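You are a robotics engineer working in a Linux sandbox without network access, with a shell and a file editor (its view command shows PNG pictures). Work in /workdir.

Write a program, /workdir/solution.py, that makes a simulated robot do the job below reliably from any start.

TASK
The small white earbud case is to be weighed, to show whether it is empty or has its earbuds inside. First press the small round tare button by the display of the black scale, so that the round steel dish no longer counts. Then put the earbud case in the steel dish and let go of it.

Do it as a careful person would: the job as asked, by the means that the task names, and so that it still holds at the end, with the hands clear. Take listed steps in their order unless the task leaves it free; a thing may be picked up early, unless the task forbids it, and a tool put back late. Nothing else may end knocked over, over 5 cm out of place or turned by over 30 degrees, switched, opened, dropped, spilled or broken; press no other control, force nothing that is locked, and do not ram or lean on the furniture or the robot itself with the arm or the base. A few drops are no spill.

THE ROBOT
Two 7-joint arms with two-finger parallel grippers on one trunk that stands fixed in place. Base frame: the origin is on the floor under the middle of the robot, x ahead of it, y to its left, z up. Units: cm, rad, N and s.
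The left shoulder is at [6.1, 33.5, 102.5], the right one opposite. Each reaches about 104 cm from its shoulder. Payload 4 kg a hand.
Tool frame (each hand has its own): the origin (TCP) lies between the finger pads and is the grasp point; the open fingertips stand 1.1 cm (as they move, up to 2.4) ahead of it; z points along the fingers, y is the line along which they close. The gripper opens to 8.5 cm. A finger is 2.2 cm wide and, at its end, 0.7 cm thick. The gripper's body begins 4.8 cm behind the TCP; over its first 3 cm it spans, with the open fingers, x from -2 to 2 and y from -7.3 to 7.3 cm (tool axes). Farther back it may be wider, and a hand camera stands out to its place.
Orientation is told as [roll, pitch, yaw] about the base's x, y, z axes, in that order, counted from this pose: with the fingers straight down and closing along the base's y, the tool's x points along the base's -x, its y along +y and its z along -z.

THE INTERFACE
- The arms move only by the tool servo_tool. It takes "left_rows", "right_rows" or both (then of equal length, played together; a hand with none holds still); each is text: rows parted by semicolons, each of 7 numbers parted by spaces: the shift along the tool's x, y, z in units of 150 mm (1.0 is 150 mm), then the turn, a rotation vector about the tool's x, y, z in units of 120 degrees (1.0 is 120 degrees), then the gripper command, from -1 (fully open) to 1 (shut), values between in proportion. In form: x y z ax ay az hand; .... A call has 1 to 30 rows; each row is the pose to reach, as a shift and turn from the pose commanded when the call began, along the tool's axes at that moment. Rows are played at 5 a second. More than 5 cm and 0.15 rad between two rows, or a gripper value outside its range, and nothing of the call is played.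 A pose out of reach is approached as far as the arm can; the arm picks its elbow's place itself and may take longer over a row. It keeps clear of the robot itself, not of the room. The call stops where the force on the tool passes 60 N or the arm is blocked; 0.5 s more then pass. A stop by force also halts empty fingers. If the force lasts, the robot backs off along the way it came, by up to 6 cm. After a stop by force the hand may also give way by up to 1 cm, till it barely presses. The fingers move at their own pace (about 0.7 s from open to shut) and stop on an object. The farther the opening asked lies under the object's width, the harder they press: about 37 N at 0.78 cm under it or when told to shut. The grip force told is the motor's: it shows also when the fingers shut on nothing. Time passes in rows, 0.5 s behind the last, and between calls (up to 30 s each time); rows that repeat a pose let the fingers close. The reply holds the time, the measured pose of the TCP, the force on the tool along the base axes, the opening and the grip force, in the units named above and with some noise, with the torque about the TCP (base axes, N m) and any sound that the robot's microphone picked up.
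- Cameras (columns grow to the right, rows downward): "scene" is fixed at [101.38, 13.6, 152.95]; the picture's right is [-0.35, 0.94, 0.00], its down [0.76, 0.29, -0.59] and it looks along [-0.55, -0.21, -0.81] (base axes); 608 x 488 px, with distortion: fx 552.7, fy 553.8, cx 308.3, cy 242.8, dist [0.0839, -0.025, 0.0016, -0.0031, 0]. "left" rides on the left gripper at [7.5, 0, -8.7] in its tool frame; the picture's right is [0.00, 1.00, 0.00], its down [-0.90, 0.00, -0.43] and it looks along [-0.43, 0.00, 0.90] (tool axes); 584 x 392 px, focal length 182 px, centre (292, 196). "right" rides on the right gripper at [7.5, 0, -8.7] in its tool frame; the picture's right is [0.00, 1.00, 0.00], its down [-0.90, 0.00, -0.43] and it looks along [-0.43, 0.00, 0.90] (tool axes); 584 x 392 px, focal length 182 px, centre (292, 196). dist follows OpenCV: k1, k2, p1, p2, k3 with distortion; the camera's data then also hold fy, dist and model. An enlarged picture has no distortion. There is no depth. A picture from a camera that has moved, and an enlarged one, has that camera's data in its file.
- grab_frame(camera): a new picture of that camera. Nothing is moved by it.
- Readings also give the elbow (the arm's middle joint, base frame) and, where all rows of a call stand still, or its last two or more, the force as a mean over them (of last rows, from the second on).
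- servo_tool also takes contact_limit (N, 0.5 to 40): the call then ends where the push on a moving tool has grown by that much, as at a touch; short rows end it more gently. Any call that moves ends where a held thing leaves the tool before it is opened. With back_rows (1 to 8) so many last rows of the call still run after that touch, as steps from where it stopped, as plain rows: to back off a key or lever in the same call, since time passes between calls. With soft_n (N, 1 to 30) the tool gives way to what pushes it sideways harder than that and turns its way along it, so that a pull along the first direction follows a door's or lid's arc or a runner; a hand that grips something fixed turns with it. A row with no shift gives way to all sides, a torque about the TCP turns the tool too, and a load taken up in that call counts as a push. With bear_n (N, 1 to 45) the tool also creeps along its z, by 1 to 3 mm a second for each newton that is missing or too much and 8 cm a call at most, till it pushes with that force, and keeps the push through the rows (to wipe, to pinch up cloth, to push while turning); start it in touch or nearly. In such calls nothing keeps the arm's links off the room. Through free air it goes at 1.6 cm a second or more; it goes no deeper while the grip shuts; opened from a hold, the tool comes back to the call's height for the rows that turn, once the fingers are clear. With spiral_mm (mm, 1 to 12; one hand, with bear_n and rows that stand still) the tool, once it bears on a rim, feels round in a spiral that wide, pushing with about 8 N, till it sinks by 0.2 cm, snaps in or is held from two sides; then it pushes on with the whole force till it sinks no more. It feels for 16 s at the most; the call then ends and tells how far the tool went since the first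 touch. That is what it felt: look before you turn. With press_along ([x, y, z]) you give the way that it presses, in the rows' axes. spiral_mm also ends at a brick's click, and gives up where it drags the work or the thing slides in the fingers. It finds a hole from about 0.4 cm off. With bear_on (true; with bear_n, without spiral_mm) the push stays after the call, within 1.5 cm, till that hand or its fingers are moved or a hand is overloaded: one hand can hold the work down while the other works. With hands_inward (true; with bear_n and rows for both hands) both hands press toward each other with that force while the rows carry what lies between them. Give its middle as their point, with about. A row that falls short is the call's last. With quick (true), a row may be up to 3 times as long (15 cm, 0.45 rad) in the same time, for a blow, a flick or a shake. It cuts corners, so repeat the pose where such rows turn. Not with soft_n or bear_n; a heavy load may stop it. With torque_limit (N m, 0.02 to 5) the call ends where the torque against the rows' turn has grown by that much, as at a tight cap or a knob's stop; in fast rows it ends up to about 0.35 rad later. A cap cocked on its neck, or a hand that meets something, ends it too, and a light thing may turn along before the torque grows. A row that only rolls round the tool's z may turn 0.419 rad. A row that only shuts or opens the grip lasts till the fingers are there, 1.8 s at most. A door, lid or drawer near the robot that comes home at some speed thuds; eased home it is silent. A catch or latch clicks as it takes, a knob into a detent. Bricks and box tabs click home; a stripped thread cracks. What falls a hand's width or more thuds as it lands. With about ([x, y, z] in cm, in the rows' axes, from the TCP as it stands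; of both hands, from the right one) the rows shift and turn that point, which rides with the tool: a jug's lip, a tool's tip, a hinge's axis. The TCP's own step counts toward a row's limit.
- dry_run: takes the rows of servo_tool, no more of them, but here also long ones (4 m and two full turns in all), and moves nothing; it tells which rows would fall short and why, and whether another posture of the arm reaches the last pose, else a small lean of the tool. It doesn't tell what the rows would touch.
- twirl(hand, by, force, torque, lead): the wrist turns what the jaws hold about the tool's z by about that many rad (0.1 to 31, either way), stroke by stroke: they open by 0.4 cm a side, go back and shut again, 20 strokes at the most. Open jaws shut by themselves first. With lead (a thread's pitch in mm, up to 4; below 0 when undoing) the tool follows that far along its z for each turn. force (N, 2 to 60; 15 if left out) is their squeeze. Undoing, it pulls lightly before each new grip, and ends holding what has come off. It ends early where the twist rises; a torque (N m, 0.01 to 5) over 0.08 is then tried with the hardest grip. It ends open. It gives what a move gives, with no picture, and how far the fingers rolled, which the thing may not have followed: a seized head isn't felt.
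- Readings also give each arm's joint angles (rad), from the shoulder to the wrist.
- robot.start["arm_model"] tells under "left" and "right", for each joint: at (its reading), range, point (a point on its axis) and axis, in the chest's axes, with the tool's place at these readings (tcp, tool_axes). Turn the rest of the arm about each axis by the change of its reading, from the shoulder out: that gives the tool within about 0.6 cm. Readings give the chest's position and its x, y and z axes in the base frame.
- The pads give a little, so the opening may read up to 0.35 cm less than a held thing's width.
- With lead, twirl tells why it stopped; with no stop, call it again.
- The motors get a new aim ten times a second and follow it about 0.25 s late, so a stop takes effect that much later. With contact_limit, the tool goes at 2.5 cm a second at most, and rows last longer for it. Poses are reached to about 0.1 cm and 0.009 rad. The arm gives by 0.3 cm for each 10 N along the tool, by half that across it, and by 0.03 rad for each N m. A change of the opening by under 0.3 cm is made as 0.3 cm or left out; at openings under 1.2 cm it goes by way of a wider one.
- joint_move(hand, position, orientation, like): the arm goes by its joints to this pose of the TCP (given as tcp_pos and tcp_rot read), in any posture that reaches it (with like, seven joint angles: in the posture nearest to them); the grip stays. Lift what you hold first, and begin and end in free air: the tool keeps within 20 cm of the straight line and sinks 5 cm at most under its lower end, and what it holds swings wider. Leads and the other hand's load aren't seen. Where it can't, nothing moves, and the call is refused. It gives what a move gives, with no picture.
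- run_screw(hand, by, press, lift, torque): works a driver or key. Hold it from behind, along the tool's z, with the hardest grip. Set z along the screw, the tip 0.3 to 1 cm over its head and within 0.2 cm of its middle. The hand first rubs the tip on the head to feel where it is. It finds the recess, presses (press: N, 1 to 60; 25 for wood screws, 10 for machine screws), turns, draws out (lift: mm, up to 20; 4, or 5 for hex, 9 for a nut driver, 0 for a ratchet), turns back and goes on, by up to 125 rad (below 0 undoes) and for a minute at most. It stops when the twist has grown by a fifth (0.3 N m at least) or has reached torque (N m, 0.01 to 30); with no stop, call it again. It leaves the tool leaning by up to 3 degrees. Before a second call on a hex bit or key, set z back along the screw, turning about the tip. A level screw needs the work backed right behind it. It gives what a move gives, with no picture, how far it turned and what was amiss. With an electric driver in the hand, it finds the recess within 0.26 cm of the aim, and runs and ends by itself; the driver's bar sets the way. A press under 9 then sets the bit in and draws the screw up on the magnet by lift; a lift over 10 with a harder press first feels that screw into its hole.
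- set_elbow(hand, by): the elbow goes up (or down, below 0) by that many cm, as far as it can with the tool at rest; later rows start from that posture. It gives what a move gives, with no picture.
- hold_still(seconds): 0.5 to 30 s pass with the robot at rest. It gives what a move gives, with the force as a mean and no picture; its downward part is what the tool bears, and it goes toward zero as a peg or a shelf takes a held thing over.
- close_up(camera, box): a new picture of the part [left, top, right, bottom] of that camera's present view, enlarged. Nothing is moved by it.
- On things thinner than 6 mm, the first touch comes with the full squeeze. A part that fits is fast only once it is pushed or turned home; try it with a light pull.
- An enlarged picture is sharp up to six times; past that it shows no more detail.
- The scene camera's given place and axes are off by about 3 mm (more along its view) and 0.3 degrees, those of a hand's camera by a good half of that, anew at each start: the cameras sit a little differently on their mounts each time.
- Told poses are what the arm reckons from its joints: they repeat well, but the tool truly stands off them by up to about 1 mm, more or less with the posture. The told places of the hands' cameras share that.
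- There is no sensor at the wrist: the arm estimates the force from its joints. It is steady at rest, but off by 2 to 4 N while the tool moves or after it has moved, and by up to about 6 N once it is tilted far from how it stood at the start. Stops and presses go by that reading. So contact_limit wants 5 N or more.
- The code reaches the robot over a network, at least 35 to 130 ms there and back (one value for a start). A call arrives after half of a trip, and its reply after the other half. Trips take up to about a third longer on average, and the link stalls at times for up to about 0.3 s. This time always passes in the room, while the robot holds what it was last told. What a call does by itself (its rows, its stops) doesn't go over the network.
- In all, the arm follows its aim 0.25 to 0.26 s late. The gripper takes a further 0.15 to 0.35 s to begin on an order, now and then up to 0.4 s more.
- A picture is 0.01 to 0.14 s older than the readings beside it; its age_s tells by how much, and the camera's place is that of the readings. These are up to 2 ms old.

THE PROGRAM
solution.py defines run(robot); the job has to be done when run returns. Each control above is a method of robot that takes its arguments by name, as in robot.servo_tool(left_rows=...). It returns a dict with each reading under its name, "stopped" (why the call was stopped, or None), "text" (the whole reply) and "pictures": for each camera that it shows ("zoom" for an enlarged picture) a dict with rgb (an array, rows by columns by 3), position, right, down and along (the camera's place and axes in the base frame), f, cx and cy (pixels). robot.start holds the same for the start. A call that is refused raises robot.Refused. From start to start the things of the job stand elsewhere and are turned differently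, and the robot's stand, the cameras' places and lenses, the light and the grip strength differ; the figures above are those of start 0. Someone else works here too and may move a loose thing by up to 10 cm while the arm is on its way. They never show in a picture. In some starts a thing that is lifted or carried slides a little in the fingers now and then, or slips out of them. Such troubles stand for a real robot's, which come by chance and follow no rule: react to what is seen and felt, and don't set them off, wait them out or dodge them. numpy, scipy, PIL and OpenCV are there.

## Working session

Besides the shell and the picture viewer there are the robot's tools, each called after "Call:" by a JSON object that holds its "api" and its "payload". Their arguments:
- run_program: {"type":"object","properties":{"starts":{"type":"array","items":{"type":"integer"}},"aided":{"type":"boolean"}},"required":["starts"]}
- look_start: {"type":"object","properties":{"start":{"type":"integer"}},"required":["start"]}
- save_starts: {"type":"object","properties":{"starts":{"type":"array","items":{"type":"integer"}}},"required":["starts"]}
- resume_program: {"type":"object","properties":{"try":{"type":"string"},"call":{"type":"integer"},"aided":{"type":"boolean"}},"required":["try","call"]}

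Start 0 reads:
clock: 0.0
left_tcp_pos: [44.54, 11.29, 109.03]
left_tcp_rot: [0.0, 0.001, -0.001]
left_force: [0.0, 0.0, 0.0]
left_torque: [0.0, 0.0, 0.0]
left_width: 8.51
left_finger_force: 0.0
left_joint angles: [0.246, 0.34, -0.391, 1.328, 0.127, 1.499, 2.517]
left_elbow: [19.61, 30.19, 142.21]
right_tcp_pos: [45.95, -29.15, 104.29]
right_tcp_rot: [0.0, -0.002, -0.004]
right_force: [0.0, 0.0, 0.0]
right_torque: [0.0, 0.0, 0.0]
right_width: 8.51
right_finger_force: 0.1
right_joint angles: [-0.759, 0.644, -1.485, 1.573, 0.644, 1.518, 2.395]
right_elbow: [23.19, -50.9, 136.49]
chest position: [0.0, 0.01, 102.47]
chest axes: [[1.0, -0.0002, 0.0], [0.0002, 1.0, 0.0], [0.0, 0.0, 1.0]]
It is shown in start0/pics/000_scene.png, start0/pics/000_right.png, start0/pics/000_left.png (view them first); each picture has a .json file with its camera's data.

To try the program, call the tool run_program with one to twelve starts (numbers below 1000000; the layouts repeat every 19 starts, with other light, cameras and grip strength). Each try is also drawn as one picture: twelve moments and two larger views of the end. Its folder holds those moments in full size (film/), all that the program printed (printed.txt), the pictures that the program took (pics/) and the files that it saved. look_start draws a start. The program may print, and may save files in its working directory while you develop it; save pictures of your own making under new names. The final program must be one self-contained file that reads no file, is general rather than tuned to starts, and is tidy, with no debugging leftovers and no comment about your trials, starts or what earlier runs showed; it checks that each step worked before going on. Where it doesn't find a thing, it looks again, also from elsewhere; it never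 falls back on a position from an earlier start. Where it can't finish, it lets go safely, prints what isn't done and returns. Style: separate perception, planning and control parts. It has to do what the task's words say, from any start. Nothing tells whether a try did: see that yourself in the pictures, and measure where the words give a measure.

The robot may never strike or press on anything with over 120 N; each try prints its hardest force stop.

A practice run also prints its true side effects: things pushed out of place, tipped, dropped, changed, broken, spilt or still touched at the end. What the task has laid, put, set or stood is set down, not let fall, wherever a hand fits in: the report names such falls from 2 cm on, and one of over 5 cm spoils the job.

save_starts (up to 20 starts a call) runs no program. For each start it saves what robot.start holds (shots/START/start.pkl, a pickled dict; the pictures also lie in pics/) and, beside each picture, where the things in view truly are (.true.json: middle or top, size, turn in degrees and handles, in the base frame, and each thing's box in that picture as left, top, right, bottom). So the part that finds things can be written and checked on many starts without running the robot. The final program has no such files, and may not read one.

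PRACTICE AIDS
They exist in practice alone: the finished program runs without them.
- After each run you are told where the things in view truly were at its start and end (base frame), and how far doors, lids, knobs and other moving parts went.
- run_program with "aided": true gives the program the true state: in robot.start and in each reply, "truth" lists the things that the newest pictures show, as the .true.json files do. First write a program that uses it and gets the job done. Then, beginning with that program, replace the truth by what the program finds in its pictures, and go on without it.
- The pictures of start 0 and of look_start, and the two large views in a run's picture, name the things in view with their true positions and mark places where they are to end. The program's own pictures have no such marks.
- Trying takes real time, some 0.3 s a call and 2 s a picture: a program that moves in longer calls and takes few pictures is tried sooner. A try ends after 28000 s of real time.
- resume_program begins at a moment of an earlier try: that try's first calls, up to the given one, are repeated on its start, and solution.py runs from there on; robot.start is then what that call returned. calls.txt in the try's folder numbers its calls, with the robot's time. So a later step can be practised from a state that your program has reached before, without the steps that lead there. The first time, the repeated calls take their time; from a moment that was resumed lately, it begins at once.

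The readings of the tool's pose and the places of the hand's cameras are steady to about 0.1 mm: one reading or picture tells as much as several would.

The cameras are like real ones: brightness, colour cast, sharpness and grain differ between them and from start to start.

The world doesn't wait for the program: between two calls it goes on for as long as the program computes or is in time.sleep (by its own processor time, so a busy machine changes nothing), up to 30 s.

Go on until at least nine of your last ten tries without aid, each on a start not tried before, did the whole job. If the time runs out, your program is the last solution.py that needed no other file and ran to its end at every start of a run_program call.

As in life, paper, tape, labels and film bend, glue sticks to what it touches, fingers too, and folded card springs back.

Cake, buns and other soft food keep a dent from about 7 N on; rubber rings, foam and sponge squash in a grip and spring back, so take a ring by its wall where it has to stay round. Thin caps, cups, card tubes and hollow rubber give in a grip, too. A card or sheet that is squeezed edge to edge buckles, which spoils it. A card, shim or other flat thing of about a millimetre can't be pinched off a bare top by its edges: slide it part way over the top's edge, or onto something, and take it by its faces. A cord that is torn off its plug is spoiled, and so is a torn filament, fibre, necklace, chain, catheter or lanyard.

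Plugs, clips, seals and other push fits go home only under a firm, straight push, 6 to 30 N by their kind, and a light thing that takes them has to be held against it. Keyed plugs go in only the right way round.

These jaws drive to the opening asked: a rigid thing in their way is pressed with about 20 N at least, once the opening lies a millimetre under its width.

```bash
cd /workdir; ls -laR . | head -50; for f in start0/pics/*.json; do echo $f; cat $f; echo; done; nproc; free -g; python3 -V; pip list 2>/dev/null
```

```text
.:
total 16
drwxr-xr-x  4 agent agent 4096 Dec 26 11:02 .
drwxr-xr-x 22 root  root  4096 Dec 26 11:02 ..
drwxr-xr-x  2 agent agent 4096 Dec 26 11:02 pics
drwxr-xr-x  3 agent agent 4096 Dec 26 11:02 start0

./pics:
total 8
drwxr-xr-x 2 agent agent 4096 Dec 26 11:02 .
drwxr-xr-x 4 agent agent 4096 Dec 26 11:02 ..

./start0:
total 12
drwxr-xr-x 3 agent agent 4096 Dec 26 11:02 .
drwxr-xr-x 4 agent agent 4096 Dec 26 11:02 ..
drwxr-xr-x 2 agent agent 4096 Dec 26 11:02 pics

./start0/pics:
total 1080
drwxr-xr-x 2 agent agent   4096 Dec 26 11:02 .
drwxr-xr-x 3 agent agent   4096 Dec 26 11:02 ..
-rw-r--r-- 1 agent agent    193 Jan  1  1970 000_left.json
-rw-r--r-- 1 agent agent 286235 Jan  1  1970 000_left.png
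-rw-r--r-- 1 agent agent    194 Jan  1  1970 000_right.json
-rw-r--r-- 1 agent agent 336543 Jan  1  1970 000_right.png
-rw-r--r-- 1 agent agent    274 Jan  1  1970 000_scene.json
-rw-r--r-- 1 agent agent 455279 Jan  1  1970 000_scene.png
start0/pics/000_left.json
{"position": [37.06, 11.17, 117.85], "right": [0.0022, 1.0, 0.0017], "down": [0.9035, -0.0026, 0.4286], "along": [0.4286, 0.0007, -0.9035], "f": 181.8, "cx": 292.0, "cy": 196.0, "age_s": 0.043}
start0/pics/000_right.json
{"position": [38.5, -29.12, 113.01], "right": [0.0032, 1.0, 0.0009], "down": [0.9023, -0.0033, 0.4311], "along": [0.4311, -0.0006, -0.9023], "f": 181.8, "cx": 292.0, "cy": 196.0, "age_s": 0.035}
start0/pics/000_scene.json
{"position": [101.38, 13.6, 152.95], "right": [-0.3529, 0.9356, 0.0], "down": [0.7579, 0.2859, -0.5863], "along": [-0.5486, -0.2069, -0.8101], "f": 552.7, "cx": 308.3, "cy": 242.8, "fy": 553.8, "dist": [0.0839, -0.025, 0.0016, -0.0031, 0], "model": "radial", "age_s": 0.055}
2
               total        used        free      shared  buff/cache   available
Mem:               3           0           3           0           0           3
Swap:              0           0           0
Python 3.13.15
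```

View /workdir/start0/pics/000_scene.png

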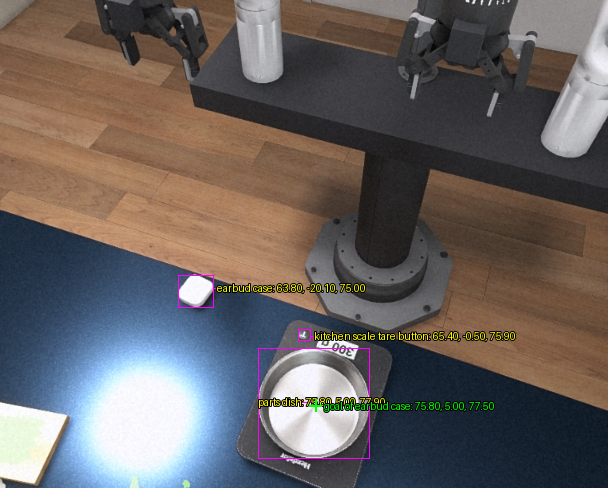

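View /workdir/start0/pics/000_right.png

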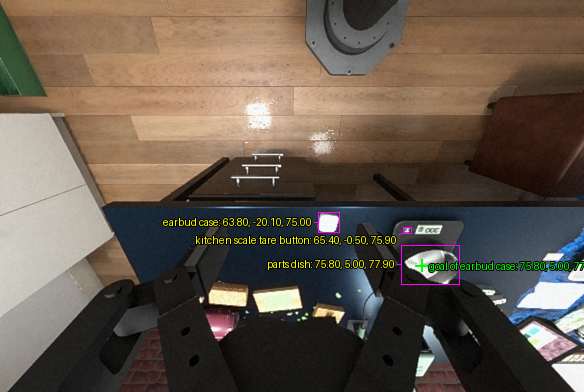

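View /workdir/start0/pics/000_left.png

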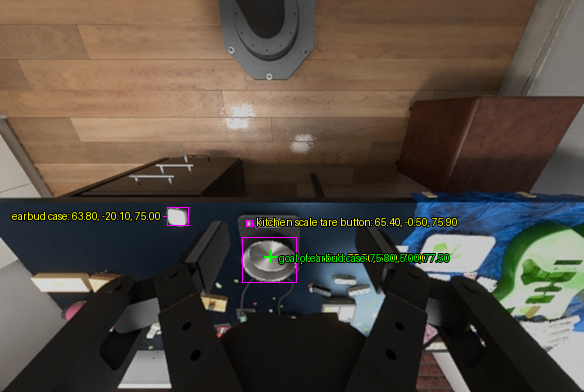

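Call:
{"api": "save_starts", "payload": {"starts": [0,1,2,3,4,5,6,7,8,9,10,11,12,13,14,15,16,17,18,19]}}

```text
shots/0: start.pkl, pics/000_scene.true.json, pics/000_right.true.json, pics/000_left.true.json
shots/1: start.pkl, pics/000_scene.true.json, pics/000_right.true.json, pics/000_left.true.json
shots/2: start.pkl, pics/000_scene.true.json, pics/000_right.true.json, pics/000_left.true.json
shots/3: start.pkl, pics/000_scene.true.json, pics/000_right.true.json, pics/000_left.true.json
shots/4: start.pkl, pics/000_scene.true.json, pics/000_right.true.json, pics/000_left.true.json
shots/5: start.pkl, pics/000_scene.true.json, pics/000_right.true.json, pics/000_left.true.json
shots/6: start.pkl, pics/000_scene.true.json, pics/000_right.true.json, pics/000_left.true.json
shots/7: start.pkl, pics/000_scene.true.json, pics/000_right.true.json, pics/000_left.true.json
shots/8: start.pkl, pics/000_scene.true.json, pics/000_right.true.json, pics/000_left.true.json
shots/9: start.pkl, pics/000_scene.true.json, pics/000_right.true.json, pics/000_left.true.json
shots/10: start.pkl, pics/000_scene.true.json, pics/000_right.true.json, pics/000_left.true.json
shots/11: start.pkl, pics/000_scene.true.json, pics/000_right.true.json, pics/000_left.true.json
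shots/12: start.pkl, pics/000_scene.true.json, pics/000_right.true.json, pics/000_left.true.json
shots/13: start.pkl, pics/000_scene.true.json, pics/000_right.true.json, pics/000_left.true.json
shots/14: start.pkl, pics/000_scene.true.json, pics/000_right.true.json, pics/000_left.true.json
shots/15: start.pkl, pics/000_scene.true.json, pics/000_right.true.json, pics/000_left.true.json
shots/16: start.pkl, pics/000_scene.true.json, pics/000_right.true.json, pics/000_left.true.json
shots/17: start.pkl, pics/000_scene.true.json, pics/000_right.true.json, pics/000_left.true.json
shots/18: start.pkl, pics/000_scene.true.json, pics/000_right.true.json, pics/000_left.true.json
shots/19: start.pkl, pics/000_scene.true.json, pics/000_right.true.json, pics/000_left.true.json
```

```bash
cd /workdir; ls -R shots/0; cat shots/0/pics/*.true.json; python3 -c "
import pickle
d=pickle.load(open('shots/0/start.pkl','rb'))
for k,v in d.items():
    if k=='pictures':
        for c,p in v.items(): print(c,{a:(b.shape if a=='rgb' else b) for a,b in p.items()})
    else: print(k,repr(v))
"; python3 -c "
import cv2,scipy,numpy,PIL;print(cv2.__version__,scipy.__version__,numpy.__version__,PIL.__version__)"
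```

```text
shots/0:
pics
start.pkl

shots/0/pics:
000_left.json
000_left.png
000_left.true.json
000_right.json
000_right.png
000_right.true.json
000_scene.json
000_scene.png
000_scene.true.json
{"time_s": 0.0, "things": [{"name": "kitchen scale tare button", "centre": [65.4, -0.5, 75.9], "handles": [[65.4, -0.5, 76.1]], "moves": "slides", "axis": [0.0, 0.0, -1.0], "now": -0.0, "shut_open": [0.0, 0.2], "box": [246, 220, 252, 226]}, {"name": "earbud case", "centre": [63.8, -20.1, 75.0], "size": [5.0, 4.6, 2.0], "yaw": -8.0, "tilt": 0, "foot_top_z": [74.0, 76.0], "box": [167, 207, 188, 225]}, {"name": "parts dish", "centre": [75.8, 5.0, 77.9], "size": [15.0, 14.6, 4.2], "yaw": -90.0, "tilt": 0, "foot_top_z": [75.8, 80.0], "box": [242, 237, 296, 282]}]}{"time_s": 0.0, "things": [{"name": "kitchen scale tare button", "centre": [65.4, -0.5, 75.9], "handles": [[65.4, -0.5, 76.1]], "moves": "slides", "axis": [0.0, 0.0, -1.0], "now": -0.0, "shut_open": [0.0, 0.2], "box": [403, 227, 411, 233]}, {"name": "earbud case", "centre": [63.8, -20.1, 75.0], "size": [5.0, 4.6, 2.0], "yaw": -8.0, "tilt": 0, "foot_top_z": [74.0, 76.0], "box": [318, 212, 339, 232]}, {"name": "parts dish", "centre": [75.8, 5.0, 77.9], "size": [15.0, 14.6, 4.2], "yaw": -90.0, "tilt": 0, "foot_top_z": [75.8, 80.0], "box": [401, 245, 459, 284]}]}{"time_s": 0.0, "things": [{"name": "kitchen scale tare button", "centre": [65.4, -0.5, 75.9], "handles": [[65.4, -0.5, 76.1]], "moves": "slides", "axis": [0.0, 0.0, -1.0], "now": -0.0, "shut_open": [0.0, 0.2], "box": [298, 329, 310, 340]}, {"name": "earbud case", "centre": [63.8, -20.1, 75.0], "size": [5.0, 4.6, 2.0], "yaw": -8.0, "tilt": 0, "foot_top_z": [74.0, 76.0], "box": [178, 275, 213, 307]}, {"name": "parts dish", "centre": [75.8, 5.0, 77.9], "size": [15.0, 14.6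, 4.2], "yaw": -90.0, "tilt": 0, "foot_top_z": [75.8, 80.0], "box": [258, 348, 369, 458]}]}stopped None
text 'clock: 0.0\nleft_tcp_pos: [44.54, 11.29, 109.03]\nleft_tcp_rot: [0.0, 0.001, -0.001]\nleft_force: [0.0, 0.0, 0.0]\nleft_torque: [0.0, 0.0, 0.0]\nleft_width: 8.51\nleft_finger_force: 0.0\nleft_joint angles: [0.246, 0.34, -0.391, 1.328, 0.127, 1.499, 2.517]\nleft_elbow: [19.61, 30.19, 142.21]\nright_tcp_pos: [45.95, -29.15, 104.29]\nright_tcp_rot: [0.0, -0.002, -0.004]\nright_force: [0.0, 0.0, 0.0]\nright_torque: [0.0, 0.0, 0.0]\nright_width: 8.51\nright_finger_force: 0.1\nright_joint angles: [-0.759, 0.644, -1.485, 1.573, 0.644, 1.518, 2.395]\nright_elbow: [23.19, -50.9, 136.49]\nchest position: [0.0, 0.01, 102.47]\nchest axes: [[1.0, -0.0002, 0.0], [0.0002, 1.0, 0.0], [0.0, 0.0, 1.0]]'
clock 0.0
left_tcp_pos [44.54, 11.29, 109.03]
left_tcp_rot [0.0, 0.001, -0.001]
left_force [0.0, 0.0, 0.0]
left_torque [0.0, 0.0, 0.0]
left_width 8.51
left_finger_force 0.0
left_joint angles [0.246, 0.34, -0.391, 1.328, 0.127, 1.499, 2.517]
left_elbow [19.61, 30.19, 142.21]
right_tcp_pos [45.95, -29.15, 104.29]
right_tcp_rot [0.0, -0.002, -0.004]
right_force [0.0, 0.0, 0.0]
right_torque [0.0, 0.0, 0.0]
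right_width 8.51
right_finger_force 0.1
right_joint angles [-0.759, 0.644, -1.485, 1.573, 0.644, 1.518, 2.395]
right_elbow [23.19, -50.9, 136.49]
chest position [0.0, 0.01, 102.47]
chest axes [[1.0, -0.0002, 0.0], [0.0002, 1.0, 0.0], [0.0, 0.0, 1.0]]
scene {'position': array([101.38,  13.6 , 152.95]), 'right': array([-0.3529,  0.9356,  0.    ]), 'down': array([ 0.7579,  0.2859, -0.5863]), 'along': array([-0.5486, -0.2069, -0.8101]), 'f': 552.7, 'cx': 308.3, 'cy': 242.8, 'fy': 553.8, 'dist': array([ 0.0839, -0.025 ,  0.0016, -0.0031,  0.    ]), 'model': 'radial', 'age_s': 0.055, 'rgb': (488, 608, 3)}
right {'position': array([ 38.5 , -29.12, 113.01]), 'right': array([3.2e-03, 1.0e+00, 9.0e-04]), 'down': array([ 0.9023, -0.0033,  0.4311]), 'along': array([ 4.311e-01, -6.000e-04, -9.023e-01]), 'f': 181.8, 'cx': 292.0, 'cy': 196.0, 'age_s': 0.035, 'rgb': (392, 584, 3)}
left {'position': array([ 37.06,  11.17, 117.85]), 'right': array([0.0022, 1.    , 0.0017]), 'down': array([ 0.9035, -0.0026,  0.4286]), 'along': array([ 4.286e-01,  7.000e-04, -9.035e-01]), 'f': 181.8, 'cx': 292.0, 'cy': 196.0, 'age_s': 0.043, 'rgb': (392, 584, 3)}
arm_model {'left': {'at': [0.24609, 0.34051, -0.39026, 1.32889, 0.12671, 1.49837, 2.51729], 'range': [[-3.05433, 3.05433], [-2.19911, 2.19911], [-3.05433, 3.05433], [0.03491, 2.53073], [-3.05433, 3.05433], [-2.04204, 2.04204], [-3.05433, 3.05433]], 'point': [[6.0, 33.0, -12.84], [6.13, 33.52, 0.0], [13.1, 32.43, 19.83], [19.55, 30.2, 39.74], [36.03, 17.51, 38.28], [44.58, 11.31, 37.5], [44.54, 11.3, 20.75]], 'axis': [[0.0, 0.0, -1.0], [0.2437, 0.9699, 0.0], [0.3239, -0.0814, 0.9426], [0.5732, 0.8095, -0.1271], [0.8084, -0.584, -0.074], [0.5855, 0.8106, -0.001], [-0.0019, 0.0002, -1.0]], 'slides': [False, False, False, False, False, False, False], 'tcp':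 [44.51, 11.3, 6.55], 'tool_axes': [[-1.0, 0.0012, 0.0019], [0.0012, 1.0, 0.0002], [-0.0019, 0.0002, -1.0]]}, 'right': {'at': [-0.75869, 0.64472, -1.48597, 1.57272, 0.64385, 1.51774, 2.39372], 'range': [[-3.05433, 3.05433], [-2.19911, 2.19911], [-3.05433, 3.05433], [0.03491, 2.53073], [-3.05433, 3.05433], [-2.04204, 2.04204], [-3.05433, 3.05433]], 'point': [[6.0, -33.0, -12.84], [5.63, -33.39, 0.0], [14.37, -42.55, 16.82], [23.21, -50.86, 34.01], [38.17, -36.36, 33.3], [45.94, -29.17, 32.75], [45.94, -29.16, 16.0]], 'axis': [[0.0, 0.0, 1.0], [0.688, 0.7257, 0.0], [-0.4361, 0.4134, -0.7993], [-0.5197, 0.6094, 0.5988], [-0.7338, -0.6773, 0.0524], [-0.6783, 0.7348, -0.0009], [-0.0011, 0.0002, 1.0]], 'slides': [False, False, False, False, False, False, False], 'tcp': [45.96, -29.16, 1.8], 'tool_axes': [[-1.0, 0.0024, -0.0011], [0.0024, 1.0, -0.0002], [0.0011, -0.0002, -1.0]]}}
4.12.0 1.16.1 2.3.5 12.3.0
```

```bash
cd /workdir; mkdir -p view; cat > mont.py <<'E'
import pickle,numpy as np,cv2,sys
def load(s): return pickle.load(open(f'shots/{s}/start.pkl','rb'))
if __name__=='__main__':
  for k in range(0,20,6):
    ims=[]
    for s in range(k,k+6):
        if s>19: ims.append(np.zeros_like(ims[0]));continue
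        im=load(s)['pictures']['scene']['rgb'].copy()
        im=cv2.resize(im,(608,488))
        cv2.putText(im,str(s),(5,25),0,0.9,(255,255,0),2)
        ims.append(im)
    cv2.imwrite(f'view/scene{k}.png',np.vstack([np.hstack(ims[:3]),np.hstack(ims[3:])])[...,::-1])
E
python3 mont.py; python3 -c "
import json,pickle
for s in range(20):
    d=pickle.load(open(f'shots/{s}/start.pkl','rb'))
    p=d['pictures']['scene']
    print(s,p['rgb'].shape,p['position'],p['along'],p['f'],d['pictures']['left']['f'],d['pictures']['left']['rgb'].shape,d['left_tcp_pos'],d['right_tcp_pos'],d['chest position'])
"
```

```text
0 (488, 608, 3) [101.38  13.6  152.95] [-0.5486 -0.2069 -0.8101] 552.7 181.8 (392, 584, 3) [44.54, 11.29, 109.03] [45.95, -29.15, 104.29] [0.0, 0.01, 102.47]
1 (488, 608, 3) [111.47 -20.83 143.15] [-0.7137  0.1911 -0.6738] 635.2 181.8 (392, 584, 3) [50.87, 19.13, 102.14] [46.44, -28.1, 108.05] [-0.02, 0.0, 102.47]
2 (488, 608, 3) [106.7  -39.65 137.89] [-0.6321  0.492  -0.5986] 643.5 181.8 (392, 584, 3) [47.79, 25.81, 104.55] [49.27, -22.9, 104.33] [-0.01, 0.0, 102.47]
3 (488, 608, 3) [ 98.27 -29.53 156.02] [-0.5626  0.2578 -0.7855] 577.8 181.8 (392, 584, 3) [44.59, 10.93, 112.04] [46.39, -28.39, 102.09] [-0.0, -0.0, 102.49]
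4 (488, 608, 3) [102.27 -24.7  147.74] [-0.6568  0.2485 -0.712 ] 643.5 181.8 (392, 584, 3) [52.99, 11.97, 102.37] [39.76, -23.18, 111.12] [-0.01, -0.01, 102.49]
5 (488, 608, 3) [109.95 -16.32 152.75] [-0.6473  0.0276 -0.7618] 637.5 181.8 (392, 584, 3) [44.06, 13.1, 108.75] [44.42, -31.35, 103.69] [-0.01, -0.0, 102.5]
6 (488, 608, 3) [ 94.29  42.1  134.16] [-0.586  -0.5571 -0.5884] 643.5 181.8 (392, 584, 3) [42.74, 16.97, 112.14] [47.61, -26.12, 104.04] [-0.0, -0.0, 102.47]
7 (488, 608, 3) [112.71 -40.3  148.12] [-0.5649  0.3673 -0.7389] 497.0 181.8 (392, 584, 3) [51.99, 15.7, 103.92] [49.32, -22.78, 106.83] [0.01, -0.02, 102.48]
8 (488, 608, 3) [ 81.6   50.93 131.16] [-0.3684 -0.7338 -0.5708] 643.5 181.8 (392, 584, 3) [44.32, 12.16, 111.89] [48.9, -23.76, 101.67] [-0.01, -0.0, 102.48]
9 (488, 608, 3) [109.03  16.24 152.38] [-0.598  -0.2573 -0.7591] 602.0 181.8 (392, 584, 3) [43.41, 15.18, 111.15] [45.63, -29.49, 104.34] [-0.0, -0.01, 102.48]
10 (488, 608, 3) [110.66  -4.64 151.95] [-0.6681  0.0062 -0.744 ] 594.0 181.8 (392, 584, 3) [43.19, 15.85, 111.94] [48.28, -24.9, 102.54] [0.0, -0.0, 102.48]
11 (488, 608, 3) [ 98.33 -52.16 154.52] [-0.4409  0.435  -0.7851] 468.3 181.8 (392, 584, 3) [45.32, 7.68, 105.26] [51.5, -35.71, 101.75] [0.0, -0.0, 102.49]
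12 (488, 608, 3) [113.    28.76 154.06] [-0.565  -0.346  -0.7491] 571.5 181.8 (392, 584, 3) [48.04, 25.42, 103.6] [49.9, -21.59, 101.41] [0.01, -0.01, 102.48]
13 (488, 608, 3) [ 87.63 -68.6  151.14] [-0.3142  0.5935 -0.741 ] 460.1 181.8 (392, 584, 3) [44.32, 12.29, 106.43] [43.81, -32.15, 105.15] [0.01, 0.01, 102.47]
14 (488, 608, 3) [125.74  44.67 155.25] [-0.6649 -0.47   -0.5805] 643.5 181.8 (392, 584, 3) [44.05, 13.18, 104.95] [45.79, -29.34, 104.18] [-0.01, 0.01, 102.47]
15 (488, 608, 3) [126.44 -21.92 132.01] [-0.7915  0.1985 -0.5781] 547.9 181.8 (392, 584, 3) [52.25, 15.01, 103.61] [49.78, -21.81, 105.22] [-0.01, 0.01, 102.5]
16 (488, 608, 3) [113.99  36.4  137.39] [-0.6841 -0.4707 -0.5572] 568.2 181.8 (392, 584, 3) [50.45, 20.17, 103.33] [39.32, -23.82, 110.6] [0.0, -0.01, 102.48]
17 (488, 608, 3) [103.25  19.24 158.15] [-0.5593 -0.2455 -0.7918] 631.9 181.8 (392, 584, 3) [42.33, 17.95, 107.49] [43.11, -16.09, 108.15] [-0.01, -0.0, 102.48]
18 (488, 608, 3) [121.61  30.93 134.35] [-0.7799 -0.3166 -0.5399] 575.8 181.8 (392, 584, 3) [41.29, 20.19, 109.32] [41.98, -18.61, 110.16] [-0.01, -0.0, 102.49]
19 (488, 608, 3) [ 96.07  52.65 136.44] [-0.5211 -0.6607 -0.5403] 629.9 181.8 (392, 584, 3) [42.18, 18.23, 111.37] [40.32, -22.15, 109.39] [0.01, 0.0, 102.5]
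```

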